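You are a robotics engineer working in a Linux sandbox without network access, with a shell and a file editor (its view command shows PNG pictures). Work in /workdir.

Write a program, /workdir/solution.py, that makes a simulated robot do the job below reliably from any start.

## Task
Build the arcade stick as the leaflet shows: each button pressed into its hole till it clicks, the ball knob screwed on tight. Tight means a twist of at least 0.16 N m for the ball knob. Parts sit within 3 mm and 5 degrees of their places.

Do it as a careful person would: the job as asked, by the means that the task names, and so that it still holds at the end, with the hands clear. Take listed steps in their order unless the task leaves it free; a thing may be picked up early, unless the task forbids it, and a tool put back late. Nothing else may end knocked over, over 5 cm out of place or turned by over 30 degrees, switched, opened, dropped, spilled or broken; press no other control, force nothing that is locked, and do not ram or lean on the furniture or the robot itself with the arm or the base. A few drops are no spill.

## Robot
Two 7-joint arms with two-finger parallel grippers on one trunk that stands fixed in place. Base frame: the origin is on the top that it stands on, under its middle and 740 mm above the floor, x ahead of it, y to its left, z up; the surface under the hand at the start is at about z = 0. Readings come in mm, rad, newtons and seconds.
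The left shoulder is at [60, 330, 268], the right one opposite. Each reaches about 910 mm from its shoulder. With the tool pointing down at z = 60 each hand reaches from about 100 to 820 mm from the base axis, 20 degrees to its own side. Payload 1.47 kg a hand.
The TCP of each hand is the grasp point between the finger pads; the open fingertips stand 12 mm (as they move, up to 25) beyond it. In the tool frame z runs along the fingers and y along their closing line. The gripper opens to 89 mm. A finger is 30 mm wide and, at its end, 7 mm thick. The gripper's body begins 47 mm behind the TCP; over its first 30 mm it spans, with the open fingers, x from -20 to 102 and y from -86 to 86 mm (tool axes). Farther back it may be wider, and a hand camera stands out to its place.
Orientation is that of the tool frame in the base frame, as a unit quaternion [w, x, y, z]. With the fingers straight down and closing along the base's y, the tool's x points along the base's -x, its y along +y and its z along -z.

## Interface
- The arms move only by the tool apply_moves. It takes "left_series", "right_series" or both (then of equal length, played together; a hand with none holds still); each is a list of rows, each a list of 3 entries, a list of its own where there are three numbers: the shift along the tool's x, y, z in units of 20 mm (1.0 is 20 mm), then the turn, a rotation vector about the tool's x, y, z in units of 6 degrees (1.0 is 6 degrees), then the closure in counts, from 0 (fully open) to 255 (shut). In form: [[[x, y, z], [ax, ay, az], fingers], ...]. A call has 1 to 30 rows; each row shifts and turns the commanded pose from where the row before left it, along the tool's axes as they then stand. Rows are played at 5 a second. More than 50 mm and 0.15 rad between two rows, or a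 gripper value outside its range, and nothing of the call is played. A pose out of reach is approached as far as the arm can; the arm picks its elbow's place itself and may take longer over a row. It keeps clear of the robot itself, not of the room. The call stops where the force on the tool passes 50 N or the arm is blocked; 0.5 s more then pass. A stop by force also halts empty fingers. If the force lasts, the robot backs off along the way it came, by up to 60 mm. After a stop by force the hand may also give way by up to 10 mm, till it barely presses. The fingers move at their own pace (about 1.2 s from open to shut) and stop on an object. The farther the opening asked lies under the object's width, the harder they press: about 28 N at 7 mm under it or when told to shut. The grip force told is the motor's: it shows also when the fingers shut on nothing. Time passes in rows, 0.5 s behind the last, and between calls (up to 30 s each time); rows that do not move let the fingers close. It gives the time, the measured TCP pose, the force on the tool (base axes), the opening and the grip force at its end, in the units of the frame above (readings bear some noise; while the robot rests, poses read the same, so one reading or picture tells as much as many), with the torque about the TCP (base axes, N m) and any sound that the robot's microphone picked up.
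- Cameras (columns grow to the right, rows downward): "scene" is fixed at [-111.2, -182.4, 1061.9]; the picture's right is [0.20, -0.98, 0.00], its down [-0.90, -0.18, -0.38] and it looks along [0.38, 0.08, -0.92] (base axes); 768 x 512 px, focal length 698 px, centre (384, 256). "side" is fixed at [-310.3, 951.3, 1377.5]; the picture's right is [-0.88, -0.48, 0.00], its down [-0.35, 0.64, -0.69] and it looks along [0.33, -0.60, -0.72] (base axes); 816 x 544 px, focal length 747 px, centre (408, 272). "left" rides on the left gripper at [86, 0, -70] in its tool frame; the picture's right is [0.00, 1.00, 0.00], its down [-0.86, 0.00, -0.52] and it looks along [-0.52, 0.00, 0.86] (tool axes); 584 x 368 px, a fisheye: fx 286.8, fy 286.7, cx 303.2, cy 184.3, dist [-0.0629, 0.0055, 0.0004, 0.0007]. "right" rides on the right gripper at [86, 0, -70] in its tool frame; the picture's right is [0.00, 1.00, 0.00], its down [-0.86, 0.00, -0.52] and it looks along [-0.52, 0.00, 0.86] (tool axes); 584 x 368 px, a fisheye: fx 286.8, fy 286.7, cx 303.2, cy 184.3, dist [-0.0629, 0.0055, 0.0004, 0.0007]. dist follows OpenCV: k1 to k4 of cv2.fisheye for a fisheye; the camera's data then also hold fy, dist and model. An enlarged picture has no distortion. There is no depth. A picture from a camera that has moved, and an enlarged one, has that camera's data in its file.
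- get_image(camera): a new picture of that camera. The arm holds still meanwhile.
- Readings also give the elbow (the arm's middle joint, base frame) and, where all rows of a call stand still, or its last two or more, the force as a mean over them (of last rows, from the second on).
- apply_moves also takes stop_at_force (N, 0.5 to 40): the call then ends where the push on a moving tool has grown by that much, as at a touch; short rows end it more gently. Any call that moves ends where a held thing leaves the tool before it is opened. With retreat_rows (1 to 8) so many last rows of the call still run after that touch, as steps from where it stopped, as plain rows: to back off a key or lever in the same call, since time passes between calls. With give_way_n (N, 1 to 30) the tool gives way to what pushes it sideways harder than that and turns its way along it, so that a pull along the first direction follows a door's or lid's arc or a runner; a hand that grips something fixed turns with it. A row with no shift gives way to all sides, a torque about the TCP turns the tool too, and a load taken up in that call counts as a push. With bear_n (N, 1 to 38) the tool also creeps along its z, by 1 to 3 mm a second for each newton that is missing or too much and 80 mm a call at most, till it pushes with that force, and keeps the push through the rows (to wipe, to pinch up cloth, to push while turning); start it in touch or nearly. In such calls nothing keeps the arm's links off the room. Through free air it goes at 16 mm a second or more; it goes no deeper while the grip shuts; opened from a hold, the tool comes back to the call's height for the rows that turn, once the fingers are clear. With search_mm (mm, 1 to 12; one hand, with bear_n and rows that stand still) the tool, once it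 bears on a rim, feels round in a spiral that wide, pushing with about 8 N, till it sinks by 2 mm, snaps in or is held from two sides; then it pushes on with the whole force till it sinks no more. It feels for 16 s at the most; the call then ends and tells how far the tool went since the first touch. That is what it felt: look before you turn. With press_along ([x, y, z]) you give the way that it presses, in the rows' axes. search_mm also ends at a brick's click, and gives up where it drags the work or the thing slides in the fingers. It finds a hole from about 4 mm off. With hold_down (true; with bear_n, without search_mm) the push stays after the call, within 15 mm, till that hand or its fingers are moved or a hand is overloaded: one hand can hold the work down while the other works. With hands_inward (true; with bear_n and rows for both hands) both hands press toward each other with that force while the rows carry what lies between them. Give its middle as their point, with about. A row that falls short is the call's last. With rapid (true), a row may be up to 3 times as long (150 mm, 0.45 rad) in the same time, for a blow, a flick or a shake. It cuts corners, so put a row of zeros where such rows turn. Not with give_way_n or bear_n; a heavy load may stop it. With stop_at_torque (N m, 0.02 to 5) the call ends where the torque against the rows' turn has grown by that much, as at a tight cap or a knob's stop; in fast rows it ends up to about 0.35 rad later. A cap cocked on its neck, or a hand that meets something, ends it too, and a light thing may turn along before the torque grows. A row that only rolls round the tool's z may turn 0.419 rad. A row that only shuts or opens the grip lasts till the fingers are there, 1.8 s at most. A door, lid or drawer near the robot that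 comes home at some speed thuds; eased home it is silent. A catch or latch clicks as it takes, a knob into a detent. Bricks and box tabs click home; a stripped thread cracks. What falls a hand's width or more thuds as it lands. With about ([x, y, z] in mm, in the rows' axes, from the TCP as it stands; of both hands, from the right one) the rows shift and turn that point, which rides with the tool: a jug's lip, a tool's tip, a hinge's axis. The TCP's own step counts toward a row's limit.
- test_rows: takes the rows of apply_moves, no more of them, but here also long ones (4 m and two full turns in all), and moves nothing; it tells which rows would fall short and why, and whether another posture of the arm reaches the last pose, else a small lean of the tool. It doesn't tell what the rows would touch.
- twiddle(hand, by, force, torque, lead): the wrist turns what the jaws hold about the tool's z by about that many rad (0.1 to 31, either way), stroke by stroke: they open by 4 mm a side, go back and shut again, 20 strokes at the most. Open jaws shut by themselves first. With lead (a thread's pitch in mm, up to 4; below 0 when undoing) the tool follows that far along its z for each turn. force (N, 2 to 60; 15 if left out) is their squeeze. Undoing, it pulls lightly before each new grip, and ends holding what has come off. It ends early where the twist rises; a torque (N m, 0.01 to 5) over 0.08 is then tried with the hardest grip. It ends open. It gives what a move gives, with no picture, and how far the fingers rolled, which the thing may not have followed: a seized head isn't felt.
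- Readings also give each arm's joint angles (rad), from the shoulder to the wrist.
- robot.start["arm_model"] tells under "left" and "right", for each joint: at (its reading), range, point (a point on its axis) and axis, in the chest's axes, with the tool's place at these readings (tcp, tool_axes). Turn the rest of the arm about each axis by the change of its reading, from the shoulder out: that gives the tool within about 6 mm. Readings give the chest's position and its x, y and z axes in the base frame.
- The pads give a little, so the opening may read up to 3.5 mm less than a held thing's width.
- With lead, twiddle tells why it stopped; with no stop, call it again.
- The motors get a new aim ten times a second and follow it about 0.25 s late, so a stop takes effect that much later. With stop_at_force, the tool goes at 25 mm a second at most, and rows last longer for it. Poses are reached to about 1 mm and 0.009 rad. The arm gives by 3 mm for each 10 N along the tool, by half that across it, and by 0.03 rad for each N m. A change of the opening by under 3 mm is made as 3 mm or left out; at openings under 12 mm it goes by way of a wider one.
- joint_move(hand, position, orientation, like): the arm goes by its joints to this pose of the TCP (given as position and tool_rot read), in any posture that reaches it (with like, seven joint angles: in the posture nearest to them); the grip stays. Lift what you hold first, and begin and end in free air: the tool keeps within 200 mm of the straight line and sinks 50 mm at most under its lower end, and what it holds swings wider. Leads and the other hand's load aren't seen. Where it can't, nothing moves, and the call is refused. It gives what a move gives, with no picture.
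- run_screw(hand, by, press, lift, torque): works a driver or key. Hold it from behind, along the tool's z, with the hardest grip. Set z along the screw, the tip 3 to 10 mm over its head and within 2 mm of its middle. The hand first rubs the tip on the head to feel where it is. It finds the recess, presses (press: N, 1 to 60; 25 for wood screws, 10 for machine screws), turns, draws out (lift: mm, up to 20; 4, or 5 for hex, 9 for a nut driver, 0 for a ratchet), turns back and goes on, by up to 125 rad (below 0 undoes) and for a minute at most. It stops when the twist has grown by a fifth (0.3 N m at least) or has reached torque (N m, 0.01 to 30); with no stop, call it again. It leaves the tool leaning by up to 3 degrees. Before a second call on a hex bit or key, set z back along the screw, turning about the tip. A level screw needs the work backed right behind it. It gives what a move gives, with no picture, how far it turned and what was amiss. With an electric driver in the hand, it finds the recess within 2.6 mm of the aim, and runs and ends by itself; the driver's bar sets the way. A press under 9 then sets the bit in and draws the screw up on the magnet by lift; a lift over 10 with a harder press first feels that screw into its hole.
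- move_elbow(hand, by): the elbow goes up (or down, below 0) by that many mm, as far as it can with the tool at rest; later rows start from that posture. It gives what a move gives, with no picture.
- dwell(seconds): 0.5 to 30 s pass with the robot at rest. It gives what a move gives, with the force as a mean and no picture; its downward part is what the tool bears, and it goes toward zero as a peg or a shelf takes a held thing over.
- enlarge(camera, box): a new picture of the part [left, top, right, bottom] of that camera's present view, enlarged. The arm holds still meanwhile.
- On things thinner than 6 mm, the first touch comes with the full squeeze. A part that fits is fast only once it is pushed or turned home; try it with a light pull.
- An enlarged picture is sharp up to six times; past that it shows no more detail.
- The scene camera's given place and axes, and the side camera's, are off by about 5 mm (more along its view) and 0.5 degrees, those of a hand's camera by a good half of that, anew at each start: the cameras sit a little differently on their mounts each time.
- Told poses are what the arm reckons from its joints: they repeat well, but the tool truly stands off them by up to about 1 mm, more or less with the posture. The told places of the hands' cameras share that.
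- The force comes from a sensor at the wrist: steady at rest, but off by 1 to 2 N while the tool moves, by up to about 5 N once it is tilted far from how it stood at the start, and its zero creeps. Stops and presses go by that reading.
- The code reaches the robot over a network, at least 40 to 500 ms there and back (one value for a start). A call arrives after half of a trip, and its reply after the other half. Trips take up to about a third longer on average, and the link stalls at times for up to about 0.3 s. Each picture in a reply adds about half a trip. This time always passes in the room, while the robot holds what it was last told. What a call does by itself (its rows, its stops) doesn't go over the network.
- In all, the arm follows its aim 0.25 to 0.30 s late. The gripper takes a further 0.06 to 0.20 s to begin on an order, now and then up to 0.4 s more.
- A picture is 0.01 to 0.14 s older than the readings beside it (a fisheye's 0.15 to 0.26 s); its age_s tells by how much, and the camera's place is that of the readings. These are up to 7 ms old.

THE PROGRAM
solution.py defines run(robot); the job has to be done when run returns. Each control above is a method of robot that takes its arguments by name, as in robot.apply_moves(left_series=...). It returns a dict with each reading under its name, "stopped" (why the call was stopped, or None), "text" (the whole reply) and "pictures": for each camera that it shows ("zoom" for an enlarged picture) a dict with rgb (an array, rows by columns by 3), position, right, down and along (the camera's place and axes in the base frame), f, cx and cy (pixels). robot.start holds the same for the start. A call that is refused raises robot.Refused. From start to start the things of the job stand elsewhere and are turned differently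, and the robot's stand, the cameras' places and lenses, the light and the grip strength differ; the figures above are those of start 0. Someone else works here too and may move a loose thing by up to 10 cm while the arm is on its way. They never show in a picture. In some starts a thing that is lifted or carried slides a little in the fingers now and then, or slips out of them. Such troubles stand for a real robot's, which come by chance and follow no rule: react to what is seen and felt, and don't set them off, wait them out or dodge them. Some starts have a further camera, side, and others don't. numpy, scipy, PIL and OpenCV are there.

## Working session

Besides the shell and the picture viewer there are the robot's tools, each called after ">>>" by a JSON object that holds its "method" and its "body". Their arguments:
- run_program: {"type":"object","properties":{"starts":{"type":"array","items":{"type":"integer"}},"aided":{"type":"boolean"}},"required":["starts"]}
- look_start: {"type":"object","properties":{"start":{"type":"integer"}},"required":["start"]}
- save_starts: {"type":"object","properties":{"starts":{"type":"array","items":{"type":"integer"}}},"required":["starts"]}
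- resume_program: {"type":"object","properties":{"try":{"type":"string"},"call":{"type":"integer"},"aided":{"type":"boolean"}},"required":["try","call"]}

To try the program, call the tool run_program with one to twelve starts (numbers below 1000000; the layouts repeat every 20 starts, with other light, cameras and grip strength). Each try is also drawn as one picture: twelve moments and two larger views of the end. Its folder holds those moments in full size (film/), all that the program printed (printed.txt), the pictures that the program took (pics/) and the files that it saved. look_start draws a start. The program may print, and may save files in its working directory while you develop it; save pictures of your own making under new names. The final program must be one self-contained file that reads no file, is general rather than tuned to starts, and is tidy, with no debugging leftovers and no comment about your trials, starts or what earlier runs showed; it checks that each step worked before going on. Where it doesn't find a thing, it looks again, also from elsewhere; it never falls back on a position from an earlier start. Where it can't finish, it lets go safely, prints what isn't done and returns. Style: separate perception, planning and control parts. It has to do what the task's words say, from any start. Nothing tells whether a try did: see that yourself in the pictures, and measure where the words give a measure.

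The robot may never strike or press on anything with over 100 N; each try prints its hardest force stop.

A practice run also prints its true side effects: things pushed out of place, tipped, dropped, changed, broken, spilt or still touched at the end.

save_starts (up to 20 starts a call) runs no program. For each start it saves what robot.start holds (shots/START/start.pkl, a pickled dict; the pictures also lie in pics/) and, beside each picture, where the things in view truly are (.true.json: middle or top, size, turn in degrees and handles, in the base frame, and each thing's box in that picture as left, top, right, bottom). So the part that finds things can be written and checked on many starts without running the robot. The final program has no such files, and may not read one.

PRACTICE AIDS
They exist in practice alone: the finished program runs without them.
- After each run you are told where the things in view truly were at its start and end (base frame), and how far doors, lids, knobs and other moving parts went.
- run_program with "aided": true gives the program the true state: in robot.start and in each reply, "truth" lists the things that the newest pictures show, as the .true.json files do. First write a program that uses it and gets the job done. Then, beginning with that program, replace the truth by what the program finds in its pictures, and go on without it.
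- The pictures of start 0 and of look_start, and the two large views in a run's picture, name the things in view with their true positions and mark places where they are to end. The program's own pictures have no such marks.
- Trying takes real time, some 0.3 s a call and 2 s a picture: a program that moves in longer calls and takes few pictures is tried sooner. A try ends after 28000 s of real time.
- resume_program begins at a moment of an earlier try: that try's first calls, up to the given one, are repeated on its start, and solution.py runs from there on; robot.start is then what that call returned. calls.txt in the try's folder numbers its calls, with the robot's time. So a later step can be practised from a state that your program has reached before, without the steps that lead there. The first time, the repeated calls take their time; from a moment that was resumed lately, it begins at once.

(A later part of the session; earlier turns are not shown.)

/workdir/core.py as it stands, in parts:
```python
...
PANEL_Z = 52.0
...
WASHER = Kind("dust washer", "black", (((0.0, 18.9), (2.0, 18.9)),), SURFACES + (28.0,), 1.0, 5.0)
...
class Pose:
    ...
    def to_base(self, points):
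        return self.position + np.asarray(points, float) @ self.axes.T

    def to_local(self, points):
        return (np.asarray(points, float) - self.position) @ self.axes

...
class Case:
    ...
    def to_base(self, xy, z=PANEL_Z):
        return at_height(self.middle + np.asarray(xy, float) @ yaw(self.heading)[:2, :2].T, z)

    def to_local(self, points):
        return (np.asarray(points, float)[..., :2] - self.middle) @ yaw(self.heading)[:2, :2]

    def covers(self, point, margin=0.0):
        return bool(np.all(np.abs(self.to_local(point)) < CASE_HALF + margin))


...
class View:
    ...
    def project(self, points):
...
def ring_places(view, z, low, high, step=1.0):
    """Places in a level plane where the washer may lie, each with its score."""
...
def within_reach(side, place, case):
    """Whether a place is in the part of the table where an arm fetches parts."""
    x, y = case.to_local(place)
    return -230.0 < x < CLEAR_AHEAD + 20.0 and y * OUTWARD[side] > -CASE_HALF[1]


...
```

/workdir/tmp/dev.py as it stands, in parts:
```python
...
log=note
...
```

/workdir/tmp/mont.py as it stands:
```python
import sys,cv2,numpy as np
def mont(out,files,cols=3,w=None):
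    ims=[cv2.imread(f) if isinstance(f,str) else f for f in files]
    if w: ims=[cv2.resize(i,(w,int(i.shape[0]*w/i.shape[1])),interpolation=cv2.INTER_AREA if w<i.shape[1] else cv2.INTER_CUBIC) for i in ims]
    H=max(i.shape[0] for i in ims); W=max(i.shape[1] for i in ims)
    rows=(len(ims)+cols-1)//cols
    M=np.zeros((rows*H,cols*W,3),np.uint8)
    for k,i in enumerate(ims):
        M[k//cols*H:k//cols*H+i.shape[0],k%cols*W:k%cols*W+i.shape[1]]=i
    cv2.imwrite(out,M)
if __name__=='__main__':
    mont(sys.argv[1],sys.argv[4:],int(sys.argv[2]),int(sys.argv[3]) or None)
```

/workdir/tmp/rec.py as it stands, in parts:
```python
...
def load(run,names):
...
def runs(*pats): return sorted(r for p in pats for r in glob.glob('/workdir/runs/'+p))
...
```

>>> {"method": "run_program", "body": {"starts": [20,21,23,24,25,26,27,28,29,32]}}

```text
start 20: the program ran to its end; ended at 1205 s after 618 calls; force stops 0; side effects: none; picture: runs/021_start20/film.png
truly, at the start (base frame, mm): shaft sleeve middle [337.0, 196.0, 33.0], turned -90.0 degrees; dust washer middle [337.0, 132.0, 29.0], turned -90.0 degrees; green arcade button middle [215.0, 191.0, 20.0], turned -90.0 degrees; red arcade button middle [215.0, 129.0, 20.0], turned -90.0 degrees; yellow arcade button middle [238.0, 247.0, 16.0], turned -34.0 degrees; blue arcade button middle [273.0, 129.0, 20.0], turned -90.0 degrees; yellow arcade button middle [215.0, -309.0, 20.0], turned -90.0 degrees; blue arcade button middle [284.0, -464.0, 16.0], turned 23.0 degrees; red arcade button middle [273.0, -309.0, 20.0], turned -90.0 degrees; green arcade button middle [226.0, -421.0, 16.0], turned 84.0 degrees; ball knob middle [337.0, -340.0, 37.0], turned -90.0 degrees; teal t-shirt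 middle [530.0, 34.0, 46.0], its own corners (two of the hem, then the upper outer ends) [[629.0, -9.0, 2.0], [597.0, 10.0, 2.0], [627.0, 73.0, 31.0], [626.0, 60.0, 4.0]], the middle of its top edge [472.0, 55.0, 79.0], 13% lying open; arcade stick leaflet middle [517.0, -357.0, 133.0], turned -91.0 degrees; sleeve holder middle [277.0, 160.0, 16.0], turned -90.0 degrees; arcade stick case middle [282.0, -90.0, 45.0], turned -90.0 degrees; ball holder middle [277.0, -340.0, 14.0], turned -90.0 degrees
truly, at the end (base frame, mm): shaft sleeve middle [282.0, -2.0, 65.0], turned -90.0 degrees; dust washer middle [283.0, -2.0, 53.0], turned -90.0 degrees; green arcade button middle [311.0, -166.0, 44.0], turned -90.0 degrees; red arcade button middle [297.0, -90.0, 44.0], turned -90.0 degrees; yellow arcade button middle [272.0, -127.0, 44.0], turned -47.0 degrees; blue arcade button middle [265.0, -205.0, 44.0], turned -90.0 degrees; yellow arcade button middle [311.0, -127.0, 44.0], turned -45.0 degrees; blue arcade button middle [304.0, -205.0, 44.0], turned 28.0 degrees; red arcade button middle [258.0, -90.0, 44.0], turned -50.0 degrees; green arcade button middle [272.0, -166.0, 44.0], turned 157.0 degrees; ball knob middle [282.0, -2.0, 97.0], turned -89.0 degrees; green lead middle [344.0, 420.0, 3.0]; ball holder middle [277.0, -340.0, 14.0], turned -90.0 degrees; green jack plug middle [217.0, 398.0, 7.0], turned -101.0 degrees; green jack plug middle [217.0, 442.0, 7.0], turned -111.0 degrees; yellow lead middle [344.0, 490.0, 3.0]
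The arcade stick is built.

start 21: the program ran to its end; ended at 1163 s after 620 calls; force stops 0; side effects: none; picture: runs/021_start21/film.png
truly, at the start (base frame, mm): shaft sleeve middle [337.0, 346.0, 33.0], turned -90.0 degrees; dust washer middle [337.0, 282.0, 29.0], turned -90.0 degrees; green arcade button middle [215.0, 341.0, 20.0], turned -90.0 degrees; red arcade button middle [215.0, 279.0, 20.0], turned -90.0 degrees; yellow arcade button middle [281.0, 401.0, 16.0], turned 130.0 degrees; blue arcade button middle [273.0, 279.0, 20.0], turned -90.0 degrees; yellow arcade button middle [213.0, -147.0, 20.0], turned -94.0 degrees; blue arcade button middle [208.0, -209.0, 20.0], turned -94.0 degrees; red arcade button middle [309.0, -296.0, 16.0], turned -23.0 degrees; green arcade button middle [238.0, -302.0, 16.0], turned 27.0 degrees; ball knob middle [332.0, -187.0, 37.0], turned -94.0 degrees; arcade stick leaflet middle [577.0, -193.0, 133.0], turned -84.0 degrees; arcade stick case middle [282.0, 60.0, 45.0], turned -90.0 degrees; ball holder middle [272.0, -183.0, 14.0], turned -94.0 degrees; teal t-shirt middle [530.0, 184.0, 46.0], its own corners (two of the hem, then the upper outer ends) [[629.0, 141.0, 2.0], [597.0, 160.0, 2.0], [627.0, 223.0, 31.0], [626.0, 210.0, 4.0]], the middle of its top edge [472.0, 205.0, 79.0], 13% lying open; sleeve holder middle [277.0, 310.0, 16.0], turned -90.0 degrees
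truly, at the end (base frame, mm): shaft sleeve middle [282.0, 148.0, 65.0], turned -90.0 degrees; dust washer middle [281.0, 148.0, 53.0], turned -90.0 degrees; green arcade button middle [311.0, -16.0, 44.0], turned -153.0 degrees; red arcade button middle [297.0, 60.0, 44.0], turned -152.0 degrees; yellow arcade button middle [272.0, 23.0, 44.0], turned 133.0 degrees; blue arcade button middle [265.0, -55.0, 44.0], turned -90.0 degrees; yellow arcade button middle [311.0, 23.0, 44.0], turned -97.0 degrees; blue arcade button middle [304.0, -55.0, 44.0], turned -82.0 degrees; red arcade button middle [258.0, 60.0, 44.0], turned -26.0 degrees; green arcade button middle [272.0, -16.0, 44.0], turned 61.0 degrees; ball knob middle [282.0, 148.0, 97.0], turned -93.0 degrees; sleeve holder middle [277.0, 310.0, 16.0], turned -90.0 degrees; blue jack plug middle [217.0, -523.0, 7.0], turned 94.0 degrees; blue lead middle [344.0, -545.0, 3.0]; green jack plug middle [217.0, 548.0, 7.0], turned -101.0 degrees; green lead middle [344.0, 570.0, 3.0]
The arcade stick is built.

start 23: the program ran to its end; ended at 1124 s after 619 calls; force stops 0; side effects: none; picture: runs/021_start23/film.png
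truly, at the start (base frame, mm): shaft sleeve middle [337.0, 343.0, 33.0], turned -85.0 degrees; dust washer middle [342.0, 279.0, 29.0], turned -85.0 degrees; green arcade button middle [216.0, 327.0, 20.0], turned -85.0 degrees; red arcade button middle [221.0, 265.0, 20.0], turned -85.0 degrees; yellow arcade button middle [273.0, 332.0, 20.0], turned -85.0 degrees; blue arcade button middle [259.0, 403.0, 16.0], turned -112.0 degrees; yellow arcade button middle [222.0, -155.0, 20.0], turned -88.0 degrees; blue arcade button middle [297.0, -324.0, 16.0], turned 80.0 degrees; red arcade button middle [279.0, -153.0, 20.0], turned -88.0 degrees; green arcade button middle [282.0, -215.0, 20.0], turned -88.0 degrees; ball knob middle [345.0, -181.0, 37.0], turned -88.0 degrees; arcade stick leaflet middle [533.0, -150.0, 133.0], turned -97.0 degrees; sleeve holder middle [280.0, 302.0, 16.0], turned -85.0 degrees; teal t-shirt middle [530.0, 184.0, 46.0], its own corners (two of the hem, then the upper outer ends) [[629.0, 141.0, 2.0], [597.0, 160.0, 2.0], [627.0, 223.0, 31.0], [626.0, 210.0, 4.0]], the middle of its top edge [472.0, 205.0, 79.0], 13% lying open; arcade stick case middle [282.0, 60.0, 45.0], turned -90.0 degrees; green lead middle [344.0, 570.0, 3.0]
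truly, at the end (base frame, mm): shaft sleeve middle [282.0, 148.0, 65.0], turned -89.0 degrees; dust washer middle [282.0, 147.0, 53.0], turned -88.0 degrees; green arcade button middle [311.0, -16.0, 44.0], turned -145.0 degrees; red arcade button middle [297.0, 60.0, 44.0], turned -131.0 degrees; yellow arcade button middle [272.0, 23.0, 44.0], turned -120.0 degrees; blue arcade button middle [265.0, -55.0, 44.0], turned -154.0 degrees; yellow arcade button middle [311.0, 23.0, 44.0], turned -96.0 degrees; blue arcade button middle [304.0, -55.0, 44.0], turned 81.0 degrees; red arcade button middle [258.0, 60.0, 44.0], turned -43.0 degrees; green arcade button middle [272.0, -16.0, 44.0], turned -87.0 degrees; ball knob middle [282.0, 148.0, 97.0], turned -86.0 degrees; sleeve holder middle [280.0, 302.0, 16.0], turned -85.0 degrees; blue jack plug middle [217.0, -523.0, 7.0], turned 94.0 degrees; blue lead middle [344.0, -545.0, 3.0]; green jack plug middle [217.0, 548.0, 7.0], turned -101.0 degrees; green lead middle [344.0, 570.0, 3.0]
The arcade stick is built.

start 24: the program ran to its end; ended at 979 s after 627 calls; force stops 0; side effects: none; picture: runs/021_start24/film.png
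truly, at the start (base frame, mm): shaft sleeve middle [337.0, 346.0, 33.0], turned -90.0 degrees; dust washer middle [337.0, 282.0, 29.0], turned -90.0 degrees; green arcade button middle [215.0, 341.0, 20.0], turned -90.0 degrees; red arcade button middle [215.0, 279.0, 20.0], turned -90.0 degrees; yellow arcade button middle [271.0, 399.0, 16.0], turned -88.0 degrees; blue arcade button middle [274.0, 341.0, 20.0], turned 87.0 degrees; yellow arcade button middle [215.0, -159.0, 20.0], turned -90.0 degrees; blue arcade button middle [246.0, -310.0, 16.0], turned 23.0 degrees; red arcade button middle [273.0, -159.0, 20.0], turned -90.0 degrees; green arcade button middle [273.0, -221.0, 20.0], turned -90.0 degrees; ball knob middle [337.0, -190.0, 37.0], turned -90.0 degrees; arcade stick leaflet middle [520.0, -185.0, 133.0], turned -89.0 degrees; teal t-shirt middle [530.0, 184.0, 46.0], its own corners (two of the hem, then the upper outer ends) [[629.0, 141.0, 2.0], [597.0, 160.0, 2.0], [627.0, 223.0, 31.0], [626.0, 210.0, 4.0]], the middle of its top edge [472.0, 205.0, 79.0], 13% lying open; sleeve holder middle [277.0, 310.0, 16.0], turned -90.0 degrees; arcade stick case middle [282.0, 60.0, 45.0], turned -90.0 degrees; green lead middle [344.0, 570.0, 3.0]
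truly, at the end (base frame, mm): shaft sleeve middle [282.0, 148.0, 65.0], turned -90.0 degrees; dust washer middle [282.0, 148.0, 53.0], turned -90.0 degrees; green arcade button middle [311.0, -16.0, 44.0], turned -147.0 degrees; red arcade button middle [297.0, 60.0, 44.0], turned -139.0 degrees; yellow arcade button middle [272.0, 23.0, 44.0], turned -148.0 degrees; blue arcade button middle [265.0, -55.0, 44.0], turned 76.0 degrees; yellow arcade button middle [311.0, 23.0, 44.0], turned -98.0 degrees; blue arcade button middle [304.0, -55.0, 44.0], turned 66.0 degrees; red arcade button middle [258.0, 60.0, 44.0], turned -76.0 degrees; green arcade button middle [272.0, -16.0, 44.0], turned -90.0 degrees; ball knob middle [282.0, 148.0, 97.0], turned -89.0 degrees; sleeve holder middle [277.0, 310.0, 16.0], turned -90.0 degrees; blue jack plug middle [217.0, -523.0, 7.0], turned 94.0 degrees; blue lead middle [344.0, -545.0, 3.0]; green jack plug middle [217.0, 548.0, 7.0], turned -101.0 degrees; green lead middle [344.0, 570.0, 3.0]
The arcade stick is built.

start 25: the program ran to its end; ended at 1048 s after 613 calls; force stops 0; side effects: none; picture: runs/021_start25/film.png
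truly, at the start (base frame, mm): shaft sleeve middle [337.0, 296.0, 33.0], turned -90.0 degrees; dust washer middle [337.0, 232.0, 29.0], turned -90.0 degrees; green arcade button middle [215.0, 291.0, 20.0], turned -90.0 degrees; red arcade button middle [215.0, 229.0, 20.0], turned -90.0 degrees; yellow arcade button middle [273.0, 291.0, 20.0], turned -90.0 degrees; blue arcade button middle [273.0, 229.0, 20.0], turned -90.0 degrees; yellow arcade button middle [232.0, -202.0, 20.0], turned -89.0 degrees; blue arcade button middle [256.0, -353.0, 16.0], turned 155.0 degrees; red arcade button middle [290.0, -201.0, 20.0], turned -89.0 degrees; green arcade button middle [291.0, -263.0, 20.0], turned -89.0 degrees; ball knob middle [355.0, -231.0, 37.0], turned -89.0 degrees; arcade stick leaflet middle [556.0, -211.0, 133.0], turned -101.0 degrees; teal t-shirt middle [530.0, 134.0, 46.0], its own corners (two of the hem, then the upper outer ends) [[629.0, 91.0, 2.0], [597.0, 110.0, 2.0], [627.0, 173.0, 31.0], [626.0, 160.0, 4.0]], the middle of its top edge [472.0, 155.0, 79.0], 13% lying open; sleeve holder middle [277.0, 260.0, 16.0], turned -90.0 degrees; arcade stick case middle [282.0, 10.0, 45.0], turned -90.0 degrees; ball holder middle [295.0, -232.0, 14.0], turned -89.0 degrees
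truly, at the end (base frame, mm): shaft sleeve middle [282.0, 98.0, 65.0], turned -90.0 degrees; dust washer middle [282.0, 97.0, 53.0], turned -90.0 degrees; green arcade button middle [311.0, -66.0, 44.0], turned -117.0 degrees; red arcade button middle [297.0, 10.0, 44.0], turned -117.0 degrees; yellow arcade button middle [272.0, -27.0, 44.0], turned -90.0 degrees; blue arcade button middle [265.0, -105.0, 44.0], turned -90.0 degrees; yellow arcade button middle [311.0, -27.0, 44.0], turned -88.0 degrees; blue arcade button middle [304.0, -105.0, 44.0], turned -159.0 degrees; red arcade button middle [258.0, 10.0, 44.0], turned -46.0 degrees; green arcade button middle [272.0, -66.0, 44.0], turned -89.0 degrees; ball knob middle [282.0, 98.0, 97.0], turned -80.0 degrees; green jack plug middle [217.0, 498.0, 7.0], turned -101.0 degrees; green lead middle [344.0, 520.0, 3.0]; sleeve holder middle [277.0, 260.0, 16.0], turned -90.0 degrees; green jack plug middle [217.0, 542.0, 7.0], turned -111.0 degrees; ball holder middle [295.0, -232.0, 14.0], turned -89.0 degrees
The arcade stick is built.

start 26: the program ran to its end; ended at 1082 s after 610 calls; force stops 0; side effects: none; picture: runs/021_start26/film.png
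truly, at the start (base frame, mm): shaft sleeve middle [337.0, 296.0, 33.0], turned -90.0 degrees; dust washer middle [337.0, 232.0, 29.0], turned -90.0 degrees; green arcade button middle [215.0, 291.0, 20.0], turned -90.0 degrees; red arcade button middle [215.0, 229.0, 20.0], turned -90.0 degrees; yellow arcade button middle [273.0, 291.0, 20.0], turned -90.0 degrees; blue arcade button middle [273.0, 229.0, 20.0], turned -90.0 degrees; yellow arcade button middle [236.0, -352.0, 16.0], turned -131.0 degrees; blue arcade button middle [316.0, -351.0, 16.0], turned 153.0 degrees; red arcade button middle [273.0, -209.0, 20.0], turned -90.0 degrees; green arcade button middle [273.0, -271.0, 20.0], turned -90.0 degrees; ball knob middle [337.0, -240.0, 37.0], turned -90.0 degrees; arcade stick leaflet middle [547.0, -220.0, 133.0], turned -87.0 degrees; teal t-shirt middle [530.0, 134.0, 46.0], its own corners (two of the hem, then the upper outer ends) [[629.0, 91.0, 2.0], [597.0, 110.0, 2.0], [627.0, 173.0, 31.0], [626.0, 160.0, 4.0]], the middle of its top edge [472.0, 155.0, 79.0], 13% lying open; ball holder middle [277.0, -240.0, 14.0], turned -90.0 degrees; sleeve holder middle [277.0, 260.0, 16.0], turned -90.0 degrees; arcade stick case middle [282.0, 10.0, 45.0], turned -90.0 degrees
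truly, at the end (base frame, mm): shaft sleeve middle [282.0, 98.0, 65.0], turned -90.0 degrees; dust washer middle [282.0, 98.0, 53.0], turned -90.0 degrees; green arcade button middle [311.0, -66.0, 44.0], turned -118.0 degrees; red arcade button middle [297.0, 10.0, 44.0], turned -122.0 degrees; yellow arcade button middle [272.0, -27.0, 44.0], turned -81.0 degrees; blue arcade button middle [265.0, -105.0, 44.0], turned -90.0 degrees; yellow arcade button middle [311.0, -27.0, 44.0], turned -73.0 degrees; blue arcade button middle [304.0, -105.0, 44.0], turned 153.0 degrees; red arcade button middle [258.0, 10.0, 44.0], turned -96.0 degrees; green arcade button middle [272.0, -66.0, 44.0], turned -81.0 degrees; ball knob middle [282.0, 98.0, 97.0], turned -89.0 degrees; green jack plug middle [217.0, 498.0, 7.0], turned -101.0 degrees; green lead middle [344.0, 520.0, 3.0]; sleeve holder middle [277.0, 260.0, 16.0], turned -90.0 degrees; green jack plug middle [217.0, 542.0, 7.0], turned -111.0 degrees; ball holder middle [277.0, -240.0, 14.0], turned -90.0 degrees
The arcade stick is built.

start 27: the program ran to its end; ended at 1206 s after 663 calls; force stops 0; side effects: none; picture: runs/021_start27/film.png
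truly, at the start (base frame, mm): shaft sleeve middle [337.0, 196.0, 33.0], turned -90.0 degrees; dust washer middle [337.0, 132.0, 29.0], turned -90.0 degrees; green arcade button middle [215.0, 191.0, 20.0], turned -90.0 degrees; red arcade button middle [215.0, 129.0, 20.0], turned -90.0 degrees; yellow arcade button middle [273.0, 191.0, 20.0], turned -90.0 degrees; blue arcade button middle [273.0, 129.0, 20.0], turned -90.0 degrees; yellow arcade button middle [215.0, -309.0, 20.0], turned -90.0 degrees; blue arcade button middle [297.0, -450.0, 16.0], turned 83.0 degrees; red arcade button middle [273.0, -309.0, 20.0], turned -90.0 degrees; green arcade button middle [238.0, -424.0, 16.0], turned 37.0 degrees; ball knob middle [337.0, -340.0, 37.0], turned -90.0 degrees; teal t-shirt middle [530.0, 34.0, 46.0], its own corners (two of the hem, then the upper outer ends) [[629.0, -9.0, 2.0], [597.0, 10.0, 2.0], [627.0, 73.0, 31.0], [626.0, 60.0, 4.0]], the middle of its top edge [472.0, 55.0, 79.0], 13% lying open; arcade stick case middle [282.0, -90.0, 45.0], turned -90.0 degrees; sleeve holder middle [277.0, 160.0, 16.0], turned -90.0 degrees; arcade stick leaflet middle [555.0, -304.0, 133.0], turned -99.0 degrees; ball holder middle [277.0, -340.0, 14.0], turned -90.0 degrees
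truly, at the end (base frame, mm): shaft sleeve middle [282.0, -2.0, 65.0], turned -90.0 degrees; dust washer middle [282.0, -1.0, 53.0], turned -90.0 degrees; green arcade button middle [311.0, -166.0, 44.0], turned -90.0 degrees; red arcade button middle [297.0, -90.0, 44.0], turned -90.0 degrees; yellow arcade button middle [272.0, -127.0, 44.0], turned -90.0 degrees; blue arcade button middle [265.0, -205.0, 44.0], turned -80.0 degrees; yellow arcade button middle [311.0, -127.0, 44.0], turned -44.0 degrees; blue arcade button middle [304.0, -205.0, 44.0], turned 133.0 degrees; red arcade button middle [258.0, -90.0, 44.0], turned -46.0 degrees; green arcade button middle [272.0, -166.0, 44.0], turned 133.0 degrees; ball knob middle [282.0, -2.0, 97.0], turned -89.0 degrees; green lead middle [344.0, 420.0, 3.0]; ball holder middle [277.0, -340.0, 14.0], turned -90.0 degrees; green jack plug middle [217.0, 398.0, 7.0], turned -101.0 degrees; green jack plug middle [217.0, 442.0, 7.0], turned -111.0 degrees; yellow lead middle [344.0, 490.0, 3.0]
The arcade stick is built.

start 28: the program ran to its end; ended at 977 s after 590 calls; force stops 0; side effects: none; picture: runs/021_start28/film.png
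truly, at the start (base frame, mm): shaft sleeve middle [337.0, 296.0, 33.0], turned -90.0 degrees; dust washer middle [337.0, 232.0, 29.0], turned -90.0 degrees; green arcade button middle [215.0, 291.0, 20.0], turned -90.0 degrees; red arcade button middle [215.0, 229.0, 20.0], turned -90.0 degrees; yellow arcade button middle [273.0, 291.0, 20.0], turned -90.0 degrees; blue arcade button middle [262.0, 355.0, 16.0], turned 174.0 degrees; yellow arcade button middle [219.0, -202.0, 20.0], turned -94.0 degrees; blue arcade button middle [215.0, -264.0, 20.0], turned -94.0 degrees; red arcade button middle [277.0, -207.0, 20.0], turned -94.0 degrees; green arcade button middle [224.0, -356.0, 16.0], turned 29.0 degrees; ball knob middle [339.0, -242.0, 37.0], turned -94.0 degrees; teal t-shirt middle [530.0, 134.0, 46.0], its own corners (two of the hem, then the upper outer ends) [[629.0, 91.0, 2.0], [597.0, 110.0, 2.0], [627.0, 173.0, 31.0], [626.0, 160.0, 4.0]], the middle of its top edge [472.0, 155.0, 79.0], 13% lying open; arcade stick leaflet middle [552.0, -216.0, 133.0], turned -94.0 degrees; sleeve holder middle [277.0, 260.0, 16.0], turned -90.0 degrees; arcade stick case middle [282.0, 10.0, 45.0], turned -90.0 degrees; ball holder middle [279.0, -238.0, 14.0], turned -94.0 degrees
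truly, at the end (base frame, mm): shaft sleeve middle [282.0, 98.0, 65.0], turned -77.0 degrees; dust washer middle [282.0, 98.0, 53.0], turned -90.0 degrees; green arcade button middle [311.0, -66.0, 44.0], turned -118.0 degrees; red arcade button middle [297.0, 10.0, 44.0], turned -117.0 degrees; yellow arcade button middle [272.0, -27.0, 44.0], turned -90.0 degrees; blue arcade button middle [265.0, -105.0, 44.0], turned 99.0 degrees; yellow arcade button middle [311.0, -27.0, 44.0], turned -80.0 degrees; blue arcade button middle [304.0, -105.0, 44.0], turned -47.0 degrees; red arcade button middle [258.0, 10.0, 44.0], turned -47.0 degrees; green arcade button middle [272.0, -66.0, 44.0], turned 101.0 degrees; ball knob middle [282.0, 98.0, 97.0], turned -94.0 degrees; green jack plug middle [217.0, 498.0, 7.0], turned -101.0 degrees; green lead middle [344.0, 520.0, 3.0]; sleeve holder middle [276.0, 260.0, 16.0], turned -90.0 degrees; green jack plug middle [217.0, 542.0, 7.0], turned -111.0 degrees; ball holder middle [279.0, -238.0, 14.0], turned -94.0 degrees
The arcade stick is built.

start 29: the program ran to its end; ended at 1012 s after 642 calls; force stops 0; side effects: none; picture: runs/021_start29/film.png
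truly, at the start (base frame, mm): shaft sleeve middle [337.0, 246.0, 33.0], turned -90.0 degrees; dust washer middle [337.0, 182.0, 29.0], turned -90.0 degrees; green arcade button middle [215.0, 241.0, 20.0], turned -90.0 degrees; red arcade button middle [215.0, 179.0, 20.0], turned -90.0 degrees; yellow arcade button middle [273.0, 241.0, 20.0], turned -90.0 degrees; blue arcade button middle [232.0, 295.0, 16.0], turned -120.0 degrees; yellow arcade button middle [223.0, -250.0, 20.0], turned -91.0 degrees; blue arcade button middle [256.0, -376.0, 16.0], turned -6.0 degrees; red arcade button middle [281.0, -250.0, 20.0], turned -91.0 degrees; green arcade button middle [281.0, -312.0, 20.0], turned -91.0 degrees; ball knob middle [345.0, -282.0, 37.0], turned -91.0 degrees; teal t-shirt middle [530.0, 84.0, 46.0], its own corners (two of the hem, then the upper outer ends) [[629.0, 41.0, 2.0], [597.0, 60.0, 2.0], [627.0, 123.0, 31.0], [626.0, 110.0, 4.0]], the middle of its top edge [472.0, 105.0, 79.0], 13% lying open; sleeve holder middle [277.0, 210.0, 16.0], turned -90.0 degrees; arcade stick case middle [282.0, -40.0, 45.0], turned -90.0 degrees; arcade stick leaflet middle [558.0, -306.0, 133.0], turned -96.0 degrees; ball holder middle [285.0, -281.0, 14.0], turned -91.0 degrees
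truly, at the end (base frame, mm): shaft sleeve middle [282.0, 48.0, 65.0], turned -90.0 degrees; dust washer middle [282.0, 48.0, 53.0], turned -90.0 degrees; green arcade button middle [311.0, -116.0, 44.0], turned -102.0 degrees; red arcade button middle [297.0, -40.0, 44.0], turned -99.0 degrees; yellow arcade button middle [272.0, -77.0, 44.0], turned -90.0 degrees; blue arcade button middle [265.0, -155.0, 44.0], turned 178.0 degrees; yellow arcade button middle [311.0, -77.0, 44.0], turned -28.0 degrees; blue arcade button middle [304.0, -155.0, 44.0], turned 82.0 degrees; red arcade button middle [258.0, -40.0, 44.0], turned -90.0 degrees; green arcade button middle [272.0, -116.0, 44.0], turned -91.0 degrees; ball knob middle [282.0, 48.0, 97.0], turned -92.0 degrees; green lead middle [344.0, 470.0, 3.0]; green jack plug middle [217.0, 448.0, 7.0], turned -101.0 degrees; green jack plug middle [217.0, 492.0, 7.0], turned -111.0 degrees; ball holder middle [285.0, -281.0, 14.0], turned -90.0 degrees; yellow jack plug middle [217.0, 518.0, 7.0], turned -114.0 degrees
The arcade stick is built.

start 32: the program ran to its end; ended at 1103 s after 601 calls; force stops 0; side effects: none; picture: runs/021_start32/film.png
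truly, at the start (base frame, mm): shaft sleeve middle [337.0, 290.0, 33.0], turned -90.0 degrees; dust washer middle [338.0, 226.0, 29.0], turned -90.0 degrees; green arcade button middle [215.0, 284.0, 20.0], turned -90.0 degrees; red arcade button middle [216.0, 222.0, 20.0], turned -90.0 degrees; yellow arcade button middle [273.0, 284.0, 20.0], turned -90.0 degrees; blue arcade button middle [274.0, 222.0, 20.0], turned -90.0 degrees; yellow arcade button middle [215.0, -209.0, 20.0], turned -90.0 degrees; blue arcade button middle [307.0, -335.0, 16.0], turned 15.0 degrees; red arcade button middle [273.0, -209.0, 20.0], turned -90.0 degrees; green arcade button middle [273.0, -271.0, 20.0], turned -90.0 degrees; ball knob middle [337.0, -240.0, 37.0], turned -90.0 degrees; sleeve holder middle [277.0, 253.0, 16.0], turned -90.0 degrees; arcade stick leaflet middle [570.0, -201.0, 133.0], turned -83.0 degrees; teal t-shirt middle [530.0, 134.0, 46.0], its own corners (two of the hem, then the upper outer ends) [[629.0, 91.0, 2.0], [597.0, 110.0, 2.0], [627.0, 173.0, 31.0], [626.0, 160.0, 4.0]], the middle of its top edge [472.0, 155.0, 79.0], 13% lying open; arcade stick case middle [282.0, 10.0, 45.0], turned -90.0 degrees; ball holder middle [277.0, -240.0, 14.0], turned -90.0 degrees
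truly, at the end (base frame, mm): shaft sleeve middle [281.0, 98.0, 65.0], turned -85.0 degrees; dust washer middle [281.0, 98.0, 53.0], turned -90.0 degrees; green arcade button middle [311.0, -66.0, 44.0], turned -168.0 degrees; red arcade button middle [297.0, 10.0, 44.0], turned -104.0 degrees; yellow arcade button middle [272.0, -27.0, 44.0], turned -89.0 degrees; blue arcade button middle [265.0, -105.0, 44.0], turned -90.0 degrees; yellow arcade button middle [311.0, -27.0, 44.0], turned -90.0 degrees; blue arcade button middle [304.0, -105.0, 44.0], turned 14.0 degrees; red arcade button middle [258.0, 10.0, 44.0], turned -44.0 degrees; green arcade button middle [272.0, -66.0, 44.0], turned -89.0 degrees; ball knob middle [282.0, 98.0, 97.0], turned -88.0 degrees; green jack plug middle [217.0, 498.0, 7.0], turned -101.0 degrees; green lead middle [344.0, 520.0, 3.0]; sleeve holder middle [277.0, 253.0, 16.0], turned -90.0 degrees; green jack plug middle [217.0, 542.0, 7.0], turned -111.0 degrees; ball holder middle [276.0, -240.0, 14.0], turned -90.0 degrees
The arcade stick is built.
```

```bash
cd /workdir; cp -r src tmp/src_ctx4b; cat > tmp/odd.py <<'E'
import sys,glob,re
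for run in sorted(r for p in sys.argv[1:] for r in glob.glob('/workdir/runs/'+p)):
    print('==',run.split('/')[-1])
    for l in open(run+'/log.txt'):
        w=l.split(); odd=re.search('TROUBLE|STOP|HEARD|SHORT|LEAN|REFUSED|FELT|put down|CASE|Traceback|Error|SABOT',l)
        if 'ELBOW' in l and float(l.split(',')[1])<-475: odd=1
        m=re.search(r'in hand ([\d.]+) ([\d.]+)',l)
        if m and (float(m[2])>float(m[1])+.05 or float(m[2])<.55): odd=1
        m=re.search(r'(match|on place) [a-z ]+ ([\d.]+) ',l)
        if m and float(m[2])<.54: odd=1
        if 'match' in l and 'ax[0.0,0.0,1.0]' not in l: odd=1
        if 'slid False' in l or 'pressed 0' in l or 'refined None' in l: odd=1
        m=re.search(r'calib .* ([\d.]+)$',l)
        if m and float(m[1])>.08: odd=1
        if odd: print(l.rstrip()[:170])
E
python3 tmp/odd.py '021*'
```

```text
== 021_start20
== 021_start21
#423 690s   ELBOW (-117.1,-477.8,455.9) (206.6,-207.1,144.8)
== 021_start23
== 021_start24
#159 204s TROUBLE the fingers missed the yellow button
#172 218s on place yellow button 0.28 [2.4,-0.4,-2.55]
== 021_start25
#528 757s match dust washer 0.51 dust washer@[337.28,232.62,28.0]ax[0.0,0.0,1.0]
== 021_start26
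#222 332s slid False 47.41 [0.3,-1.2,0.6]
#517 776s match dust washer 0.53 dust washer@[338.11,232.31,28.0]ax[0.0,0.0,1.0]
== 021_start27
#377 596s in hand 0.33 0.64 [-0.7,-0.25,4.9]
#423 671s TROUBLE the fingers missed the blue button
#439 693s on place blue button 0.25 [-0.4,2.4,-2.8]
#551 870s   REFUSED joint_move it found no way there; nothing moved
#551 870s TROUBLE the arm has no way to a place
#560 884s on place dust washer 0.16 [2.4,2.4,17.95]
== 021_start28
#512 701s match dust washer 0.47 dust washer@[336.55,231.78,28.0]ax[0.0,0.0,1.0]
== 021_start29
#373 490s TROUBLE the fingers missed the blue button
#386 504s on place blue button 0.26 [1.15,-2.4,-1.8]
== 021_start32
#512 804s match dust washer 0.52 dust washer@[337.25,225.73,28.0]ax[0.0,0.0,1.0]
```

```bash
cd /workdir; sed -n '/^#519/,/^#600/p' runs/021_start27/log.txt | cut -c1-150; grep -A12 "^#5[34]" runs/021_start27/log.txt | cut -c1-150 | head -24; sed -n 543,562p runs/021_start27/calls.txt | cut -c1-200; python3 - <<'E'
import json,glob
for s in range(20):
    f=glob.glob(f'/workdir/shots/{s}/pics/*scene*.true.json')[0]
    d=json.load(open(f)); d=d if isinstance(d,list) else d.get('things',d)
    print(s,[t['centre'][1] for t in d if 'case' in t['name']],end='; ')
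E
```

```text
#530 836s refined [0.03,-0.36,0.0]
#531 836s in hand 0.84 0.84 [-1.35,0.25,0.9]
#537 847s lowered [0.2,0.55,83.3] [-0.05,-0.25,0.37]
#538 852s slid True 54.2 [0.01,-2.92,1.19]
#548 866s on place shaft sleeve 0.68 [-0.25,0.0,-1.6]
#548 866s DONE shaft sleeve
#551 870s   REFUSED joint_move it found no way there; nothing moved
#551 870s TROUBLE the arm has no way to a place
#560 884s on place dust washer 0.16 [2.4,2.4,17.95]
#569 899s match dust washer 0.54 dust washer@[337.26,132.45,28.0]ax[0.0,0.0,1.0]
#572 903s grasp [337.26,132.45,47.78] 90.0 0.0 20.0 0.0
#579 916s gripped 36.0 [-0.26,-0.35,0.22] [-0.14,-0.45,0.31]
#584 922s refined [-0.23,0.04,0.0]
#585 922s in hand 0.85 0.86 [0.25,0.25,-1.2]
#591 935s lowered [-0.27,0.21,74.0] [0.01,-0.47,0.37]
#592 938s slid True 57.7 [-0.13,-0.63,0.26]
#602 950s on place dust washer 0.71 [-0.25,0.45,0.35]
#602 950s DONE dust washer
543 860.5 s joint_move
544 861.8 s dwell
545 862.2 s enlarge
546 864.5 s joint_move
547 865.8 s dwell
548 866.1 s enlarge
549 869.0 s joint_move
550 870.4 s dwell
551 870.7 s get_image
552 875.5 s joint_move
553 876.9 s dwell
554 877.2 s get_image
555 879.6 s joint_move
556 881.0 s dwell
557 881.3 s enlarge
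558 882.8 s joint_move
559 884.2 s dwell
560 884.5 s enlarge
561 887.5 s joint_move
562 888.8 s dwell
0 [-90.0]; 1 [60.0]; 2 [10.0]; 3 [60.0]; 4 [60.0]; 5 [10.0]; 6 [10.0]; 7 [-90.0]; 8 [10.0]; 9 [-40.0]; 10 [60.0]; 11 [60.0]; 12 [10.0]; 13 [10.0]; 14 [10.0]; 15 [110.0]; 16 [10.0]; 17 [60.0]; 18 [10.0]; 19 [10.0]; 
```

```bash
cd /workdir; cat > tmp/v13.py <<'E'
from rec import *
np.set_printoptions(precision=1,suppress=True,linewidth=150)
for run in runs('021*','020*','019*'):
  for r in load(run,['spot_parts']):
    view,kind,case,known=r['args']
    if kind is WASHER:
        low, high = case.middle - [330.0, 650.0], case.middle + [330.0, 650.0]
        found = [place for place in ring_places(view, 24.0, low, high) if not case.covers(place[1])]
        found += [place for place in ring_places(view, PANEL_Z + 2.0, low, high) if case.covers(place[1])]
        found=sorted(found,key=lambda p:-p[0])[:5]
        print(r['run'],r['n'],[(round(s,2),case.to_local(p).round().tolist(),within_reach('left',p,case)) for s,p in found])
E
python3 tmp/v13.py
```

```text
019_start10 427 [(0.93, [52.0, 220.0], np.True_), (0.34, [252.0, 506.0], np.False_), (0.32, [-260.0, 506.0], np.False_), (0.27, [235.0, 490.0], np.False_), (0.23, [-242.0, 494.0], np.False_)]
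019_start13 441 [(0.85, [56.0, 221.0], np.True_), (0.33, [-271.0, 497.0], np.False_), (0.25, [-250.0, 484.0], np.False_), (0.24, [268.0, 497.0], np.False_), (0.24, [251.0, 481.0], np.False_)]
019_start17 435 [(0.9, [59.0, 219.0], np.True_), (0.2, [248.0, 481.0], np.False_), (0.2, [231.0, 468.0], np.False_), (0.17, [-249.0, 480.0], np.False_), (0.16, [-233.0, 470.0], np.False_)]
019_start2 428 [(0.77, [59.0, 202.0], np.True_), (0.22, [-244.0, 483.0], np.False_), (0.2, [249.0, 485.0], np.False_), (0.14, [-192.0, 452.0], np.True_), (0.12, [-228.0, 474.0], np.True_)]
020_start10 502 [(0.95, [55.0, 220.0], np.True_), (0.41, [-259.0, 505.0], np.False_), (0.31, [237.0, 493.0], np.False_), (0.24, [253.0, 510.0], np.False_), (0.21, [-240.0, 493.0], np.False_)]
020_start11 519 [(0.92, [60.0, 203.0], np.True_), (0.3, [-243.0, 486.0], np.False_), (0.25, [-225.0, 474.0], np.True_), (0.22, [260.0, 485.0], np.False_), (0.2, [244.0, 472.0], np.False_)]
020_start19 515 [(0.9, [57.0, 220.0], np.True_), (0.33, [-261.0, 490.0], np.False_), (0.3, [251.0, 489.0], np.False_), (0.24, [234.0, 475.0], np.False_), (0.23, [-242.0, 478.0], np.False_)]
021_start20 518 [(0.33, [-262.0, 487.0], np.False_), (0.28, [-244.0, 476.0], np.False_), (0.27, [246.0, 489.0], np.False_), (0.24, [230.0, 475.0], np.False_), (0.22, [55.0, 221.0], np.True_)]
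021_start20 521 [(0.65, [56.0, 222.0], np.True_), (0.42, [-283.0, 324.0], np.False_), (0.34, [243.0, 305.0], np.False_), (0.34, [261.0, 321.0], np.False_), (0.32, [-262.0, 311.0], np.False_)]
021_start21 524 [(0.95, [56.0, 221.0], np.True_), (0.39, [-267.0, 503.0], np.False_), (0.33, [-248.0, 490.0], np.False_), (0.2, [250.0, 503.0], np.False_), (0.19, [234.0, 486.0], np.False_)]
021_start23 520 [(0.95, [61.0, 217.0], np.True_), (0.27, [258.0, 487.0], np.False_), (0.24, [-247.0, 485.0], np.False_), (0.22, [-230.0, 474.0], np.True_), (0.18, [241.0, 474.0], np.False_)]
021_start24 539 [(0.92, [57.0, 220.0], np.True_), (0.44, [-274.0, 499.0], np.False_), (0.32, [-254.0, 487.0], np.False_), (0.25, [263.0, 498.0], np.False_), (0.25, [243.0, 483.0], np.False_)]
021_start25 522 [(0.89, [57.0, 219.0], np.True_), (0.41, [-244.0, 496.0], np.False_), (0.32, [-225.0, 483.0], np.True_), (0.26, [252.0, 480.0], np.False_), (0.25, [269.0, 495.0], np.False_)]
021_start26 511 [(0.88, [59.0, 220.0], np.True_), (0.47, [-281.0, 514.0], np.False_), (0.32, [263.0, 493.0], np.False_), (0.29, [-259.0, 501.0], np.False_), (0.25, [282.0, 514.0], np.False_)]
021_start27 551 [(0.2, [242.0, 487.0], np.False_), (0.18, [-224.0, 473.0], np.True_), (0.18, [-241.0, 486.0], np.False_), (0.18, [58.0, 217.0], np.True_), (0.14, [227.0, 475.0], np.False_)]
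021_start27 563 [(0.18, [59.0, 217.0], np.True_), (0.16, [228.0, 476.0], np.False_), (0.16, [243.0, 489.0], np.False_), (0.16, [-224.0, 476.0], np.True_), (0.16, [-241.0, 488.0], np.False_)]
021_start28 506 [(0.9, [57.0, 219.0], np.True_), (0.29, [243.0, 490.0], np.False_), (0.29, [-268.0, 490.0], np.False_), (0.21, [227.0, 475.0], np.False_), (0.19, [-249.0, 477.0], np.False_)]
021_start29 550 [(0.39, [57.0, 220.0], np.True_), (0.2, [225.0, 469.0], np.False_), (0.11, [-223.0, 462.0], np.True_), (0.09, [328.0, 553.0], np.False_), (0.05, [-177.0, 323.0], np.True_)]
021_start32 506 [(0.87, [58.0, 213.0], np.True_), (0.29, [-259.0, 488.0], np.False_), (0.27, [250.0, 489.0], np.False_), (0.22, [233.0, 475.0], np.False_), (0.22, [-240.0, 475.0], np.False_)]
```

```bash
cd /workdir; cat > tmp/v13.py <<'E'
from rec import *
ims=[]
for run,n in (('021_start27',551),('021_start20',518),('021_start29',550),('021_start28',506)):
  for r in load(run,['spot_parts']):
    view,kind,case,known=r['args']
    if kind is WASHER and r['n']==n:
        ims.append(view.rgb[:,:,::-1].copy())
        c=view.project(case.to_base([57,220],30)).astype(int); z=view.rgb[c[1]-29:c[1]+29,c[0]-46:c[0]+46,::-1]
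        ims.append(cv2.resize(z,(584,368),interpolation=cv2.INTER_CUBIC))
cv2.imwrite('tmp/m1.png',cv2.resize(np.vstack([np.hstack(ims[i:i+4]) for i in(0,4)]),None,fx=.65,fy=.65))
E
python3 tmp/v13.py
```

```text
(no output)
```

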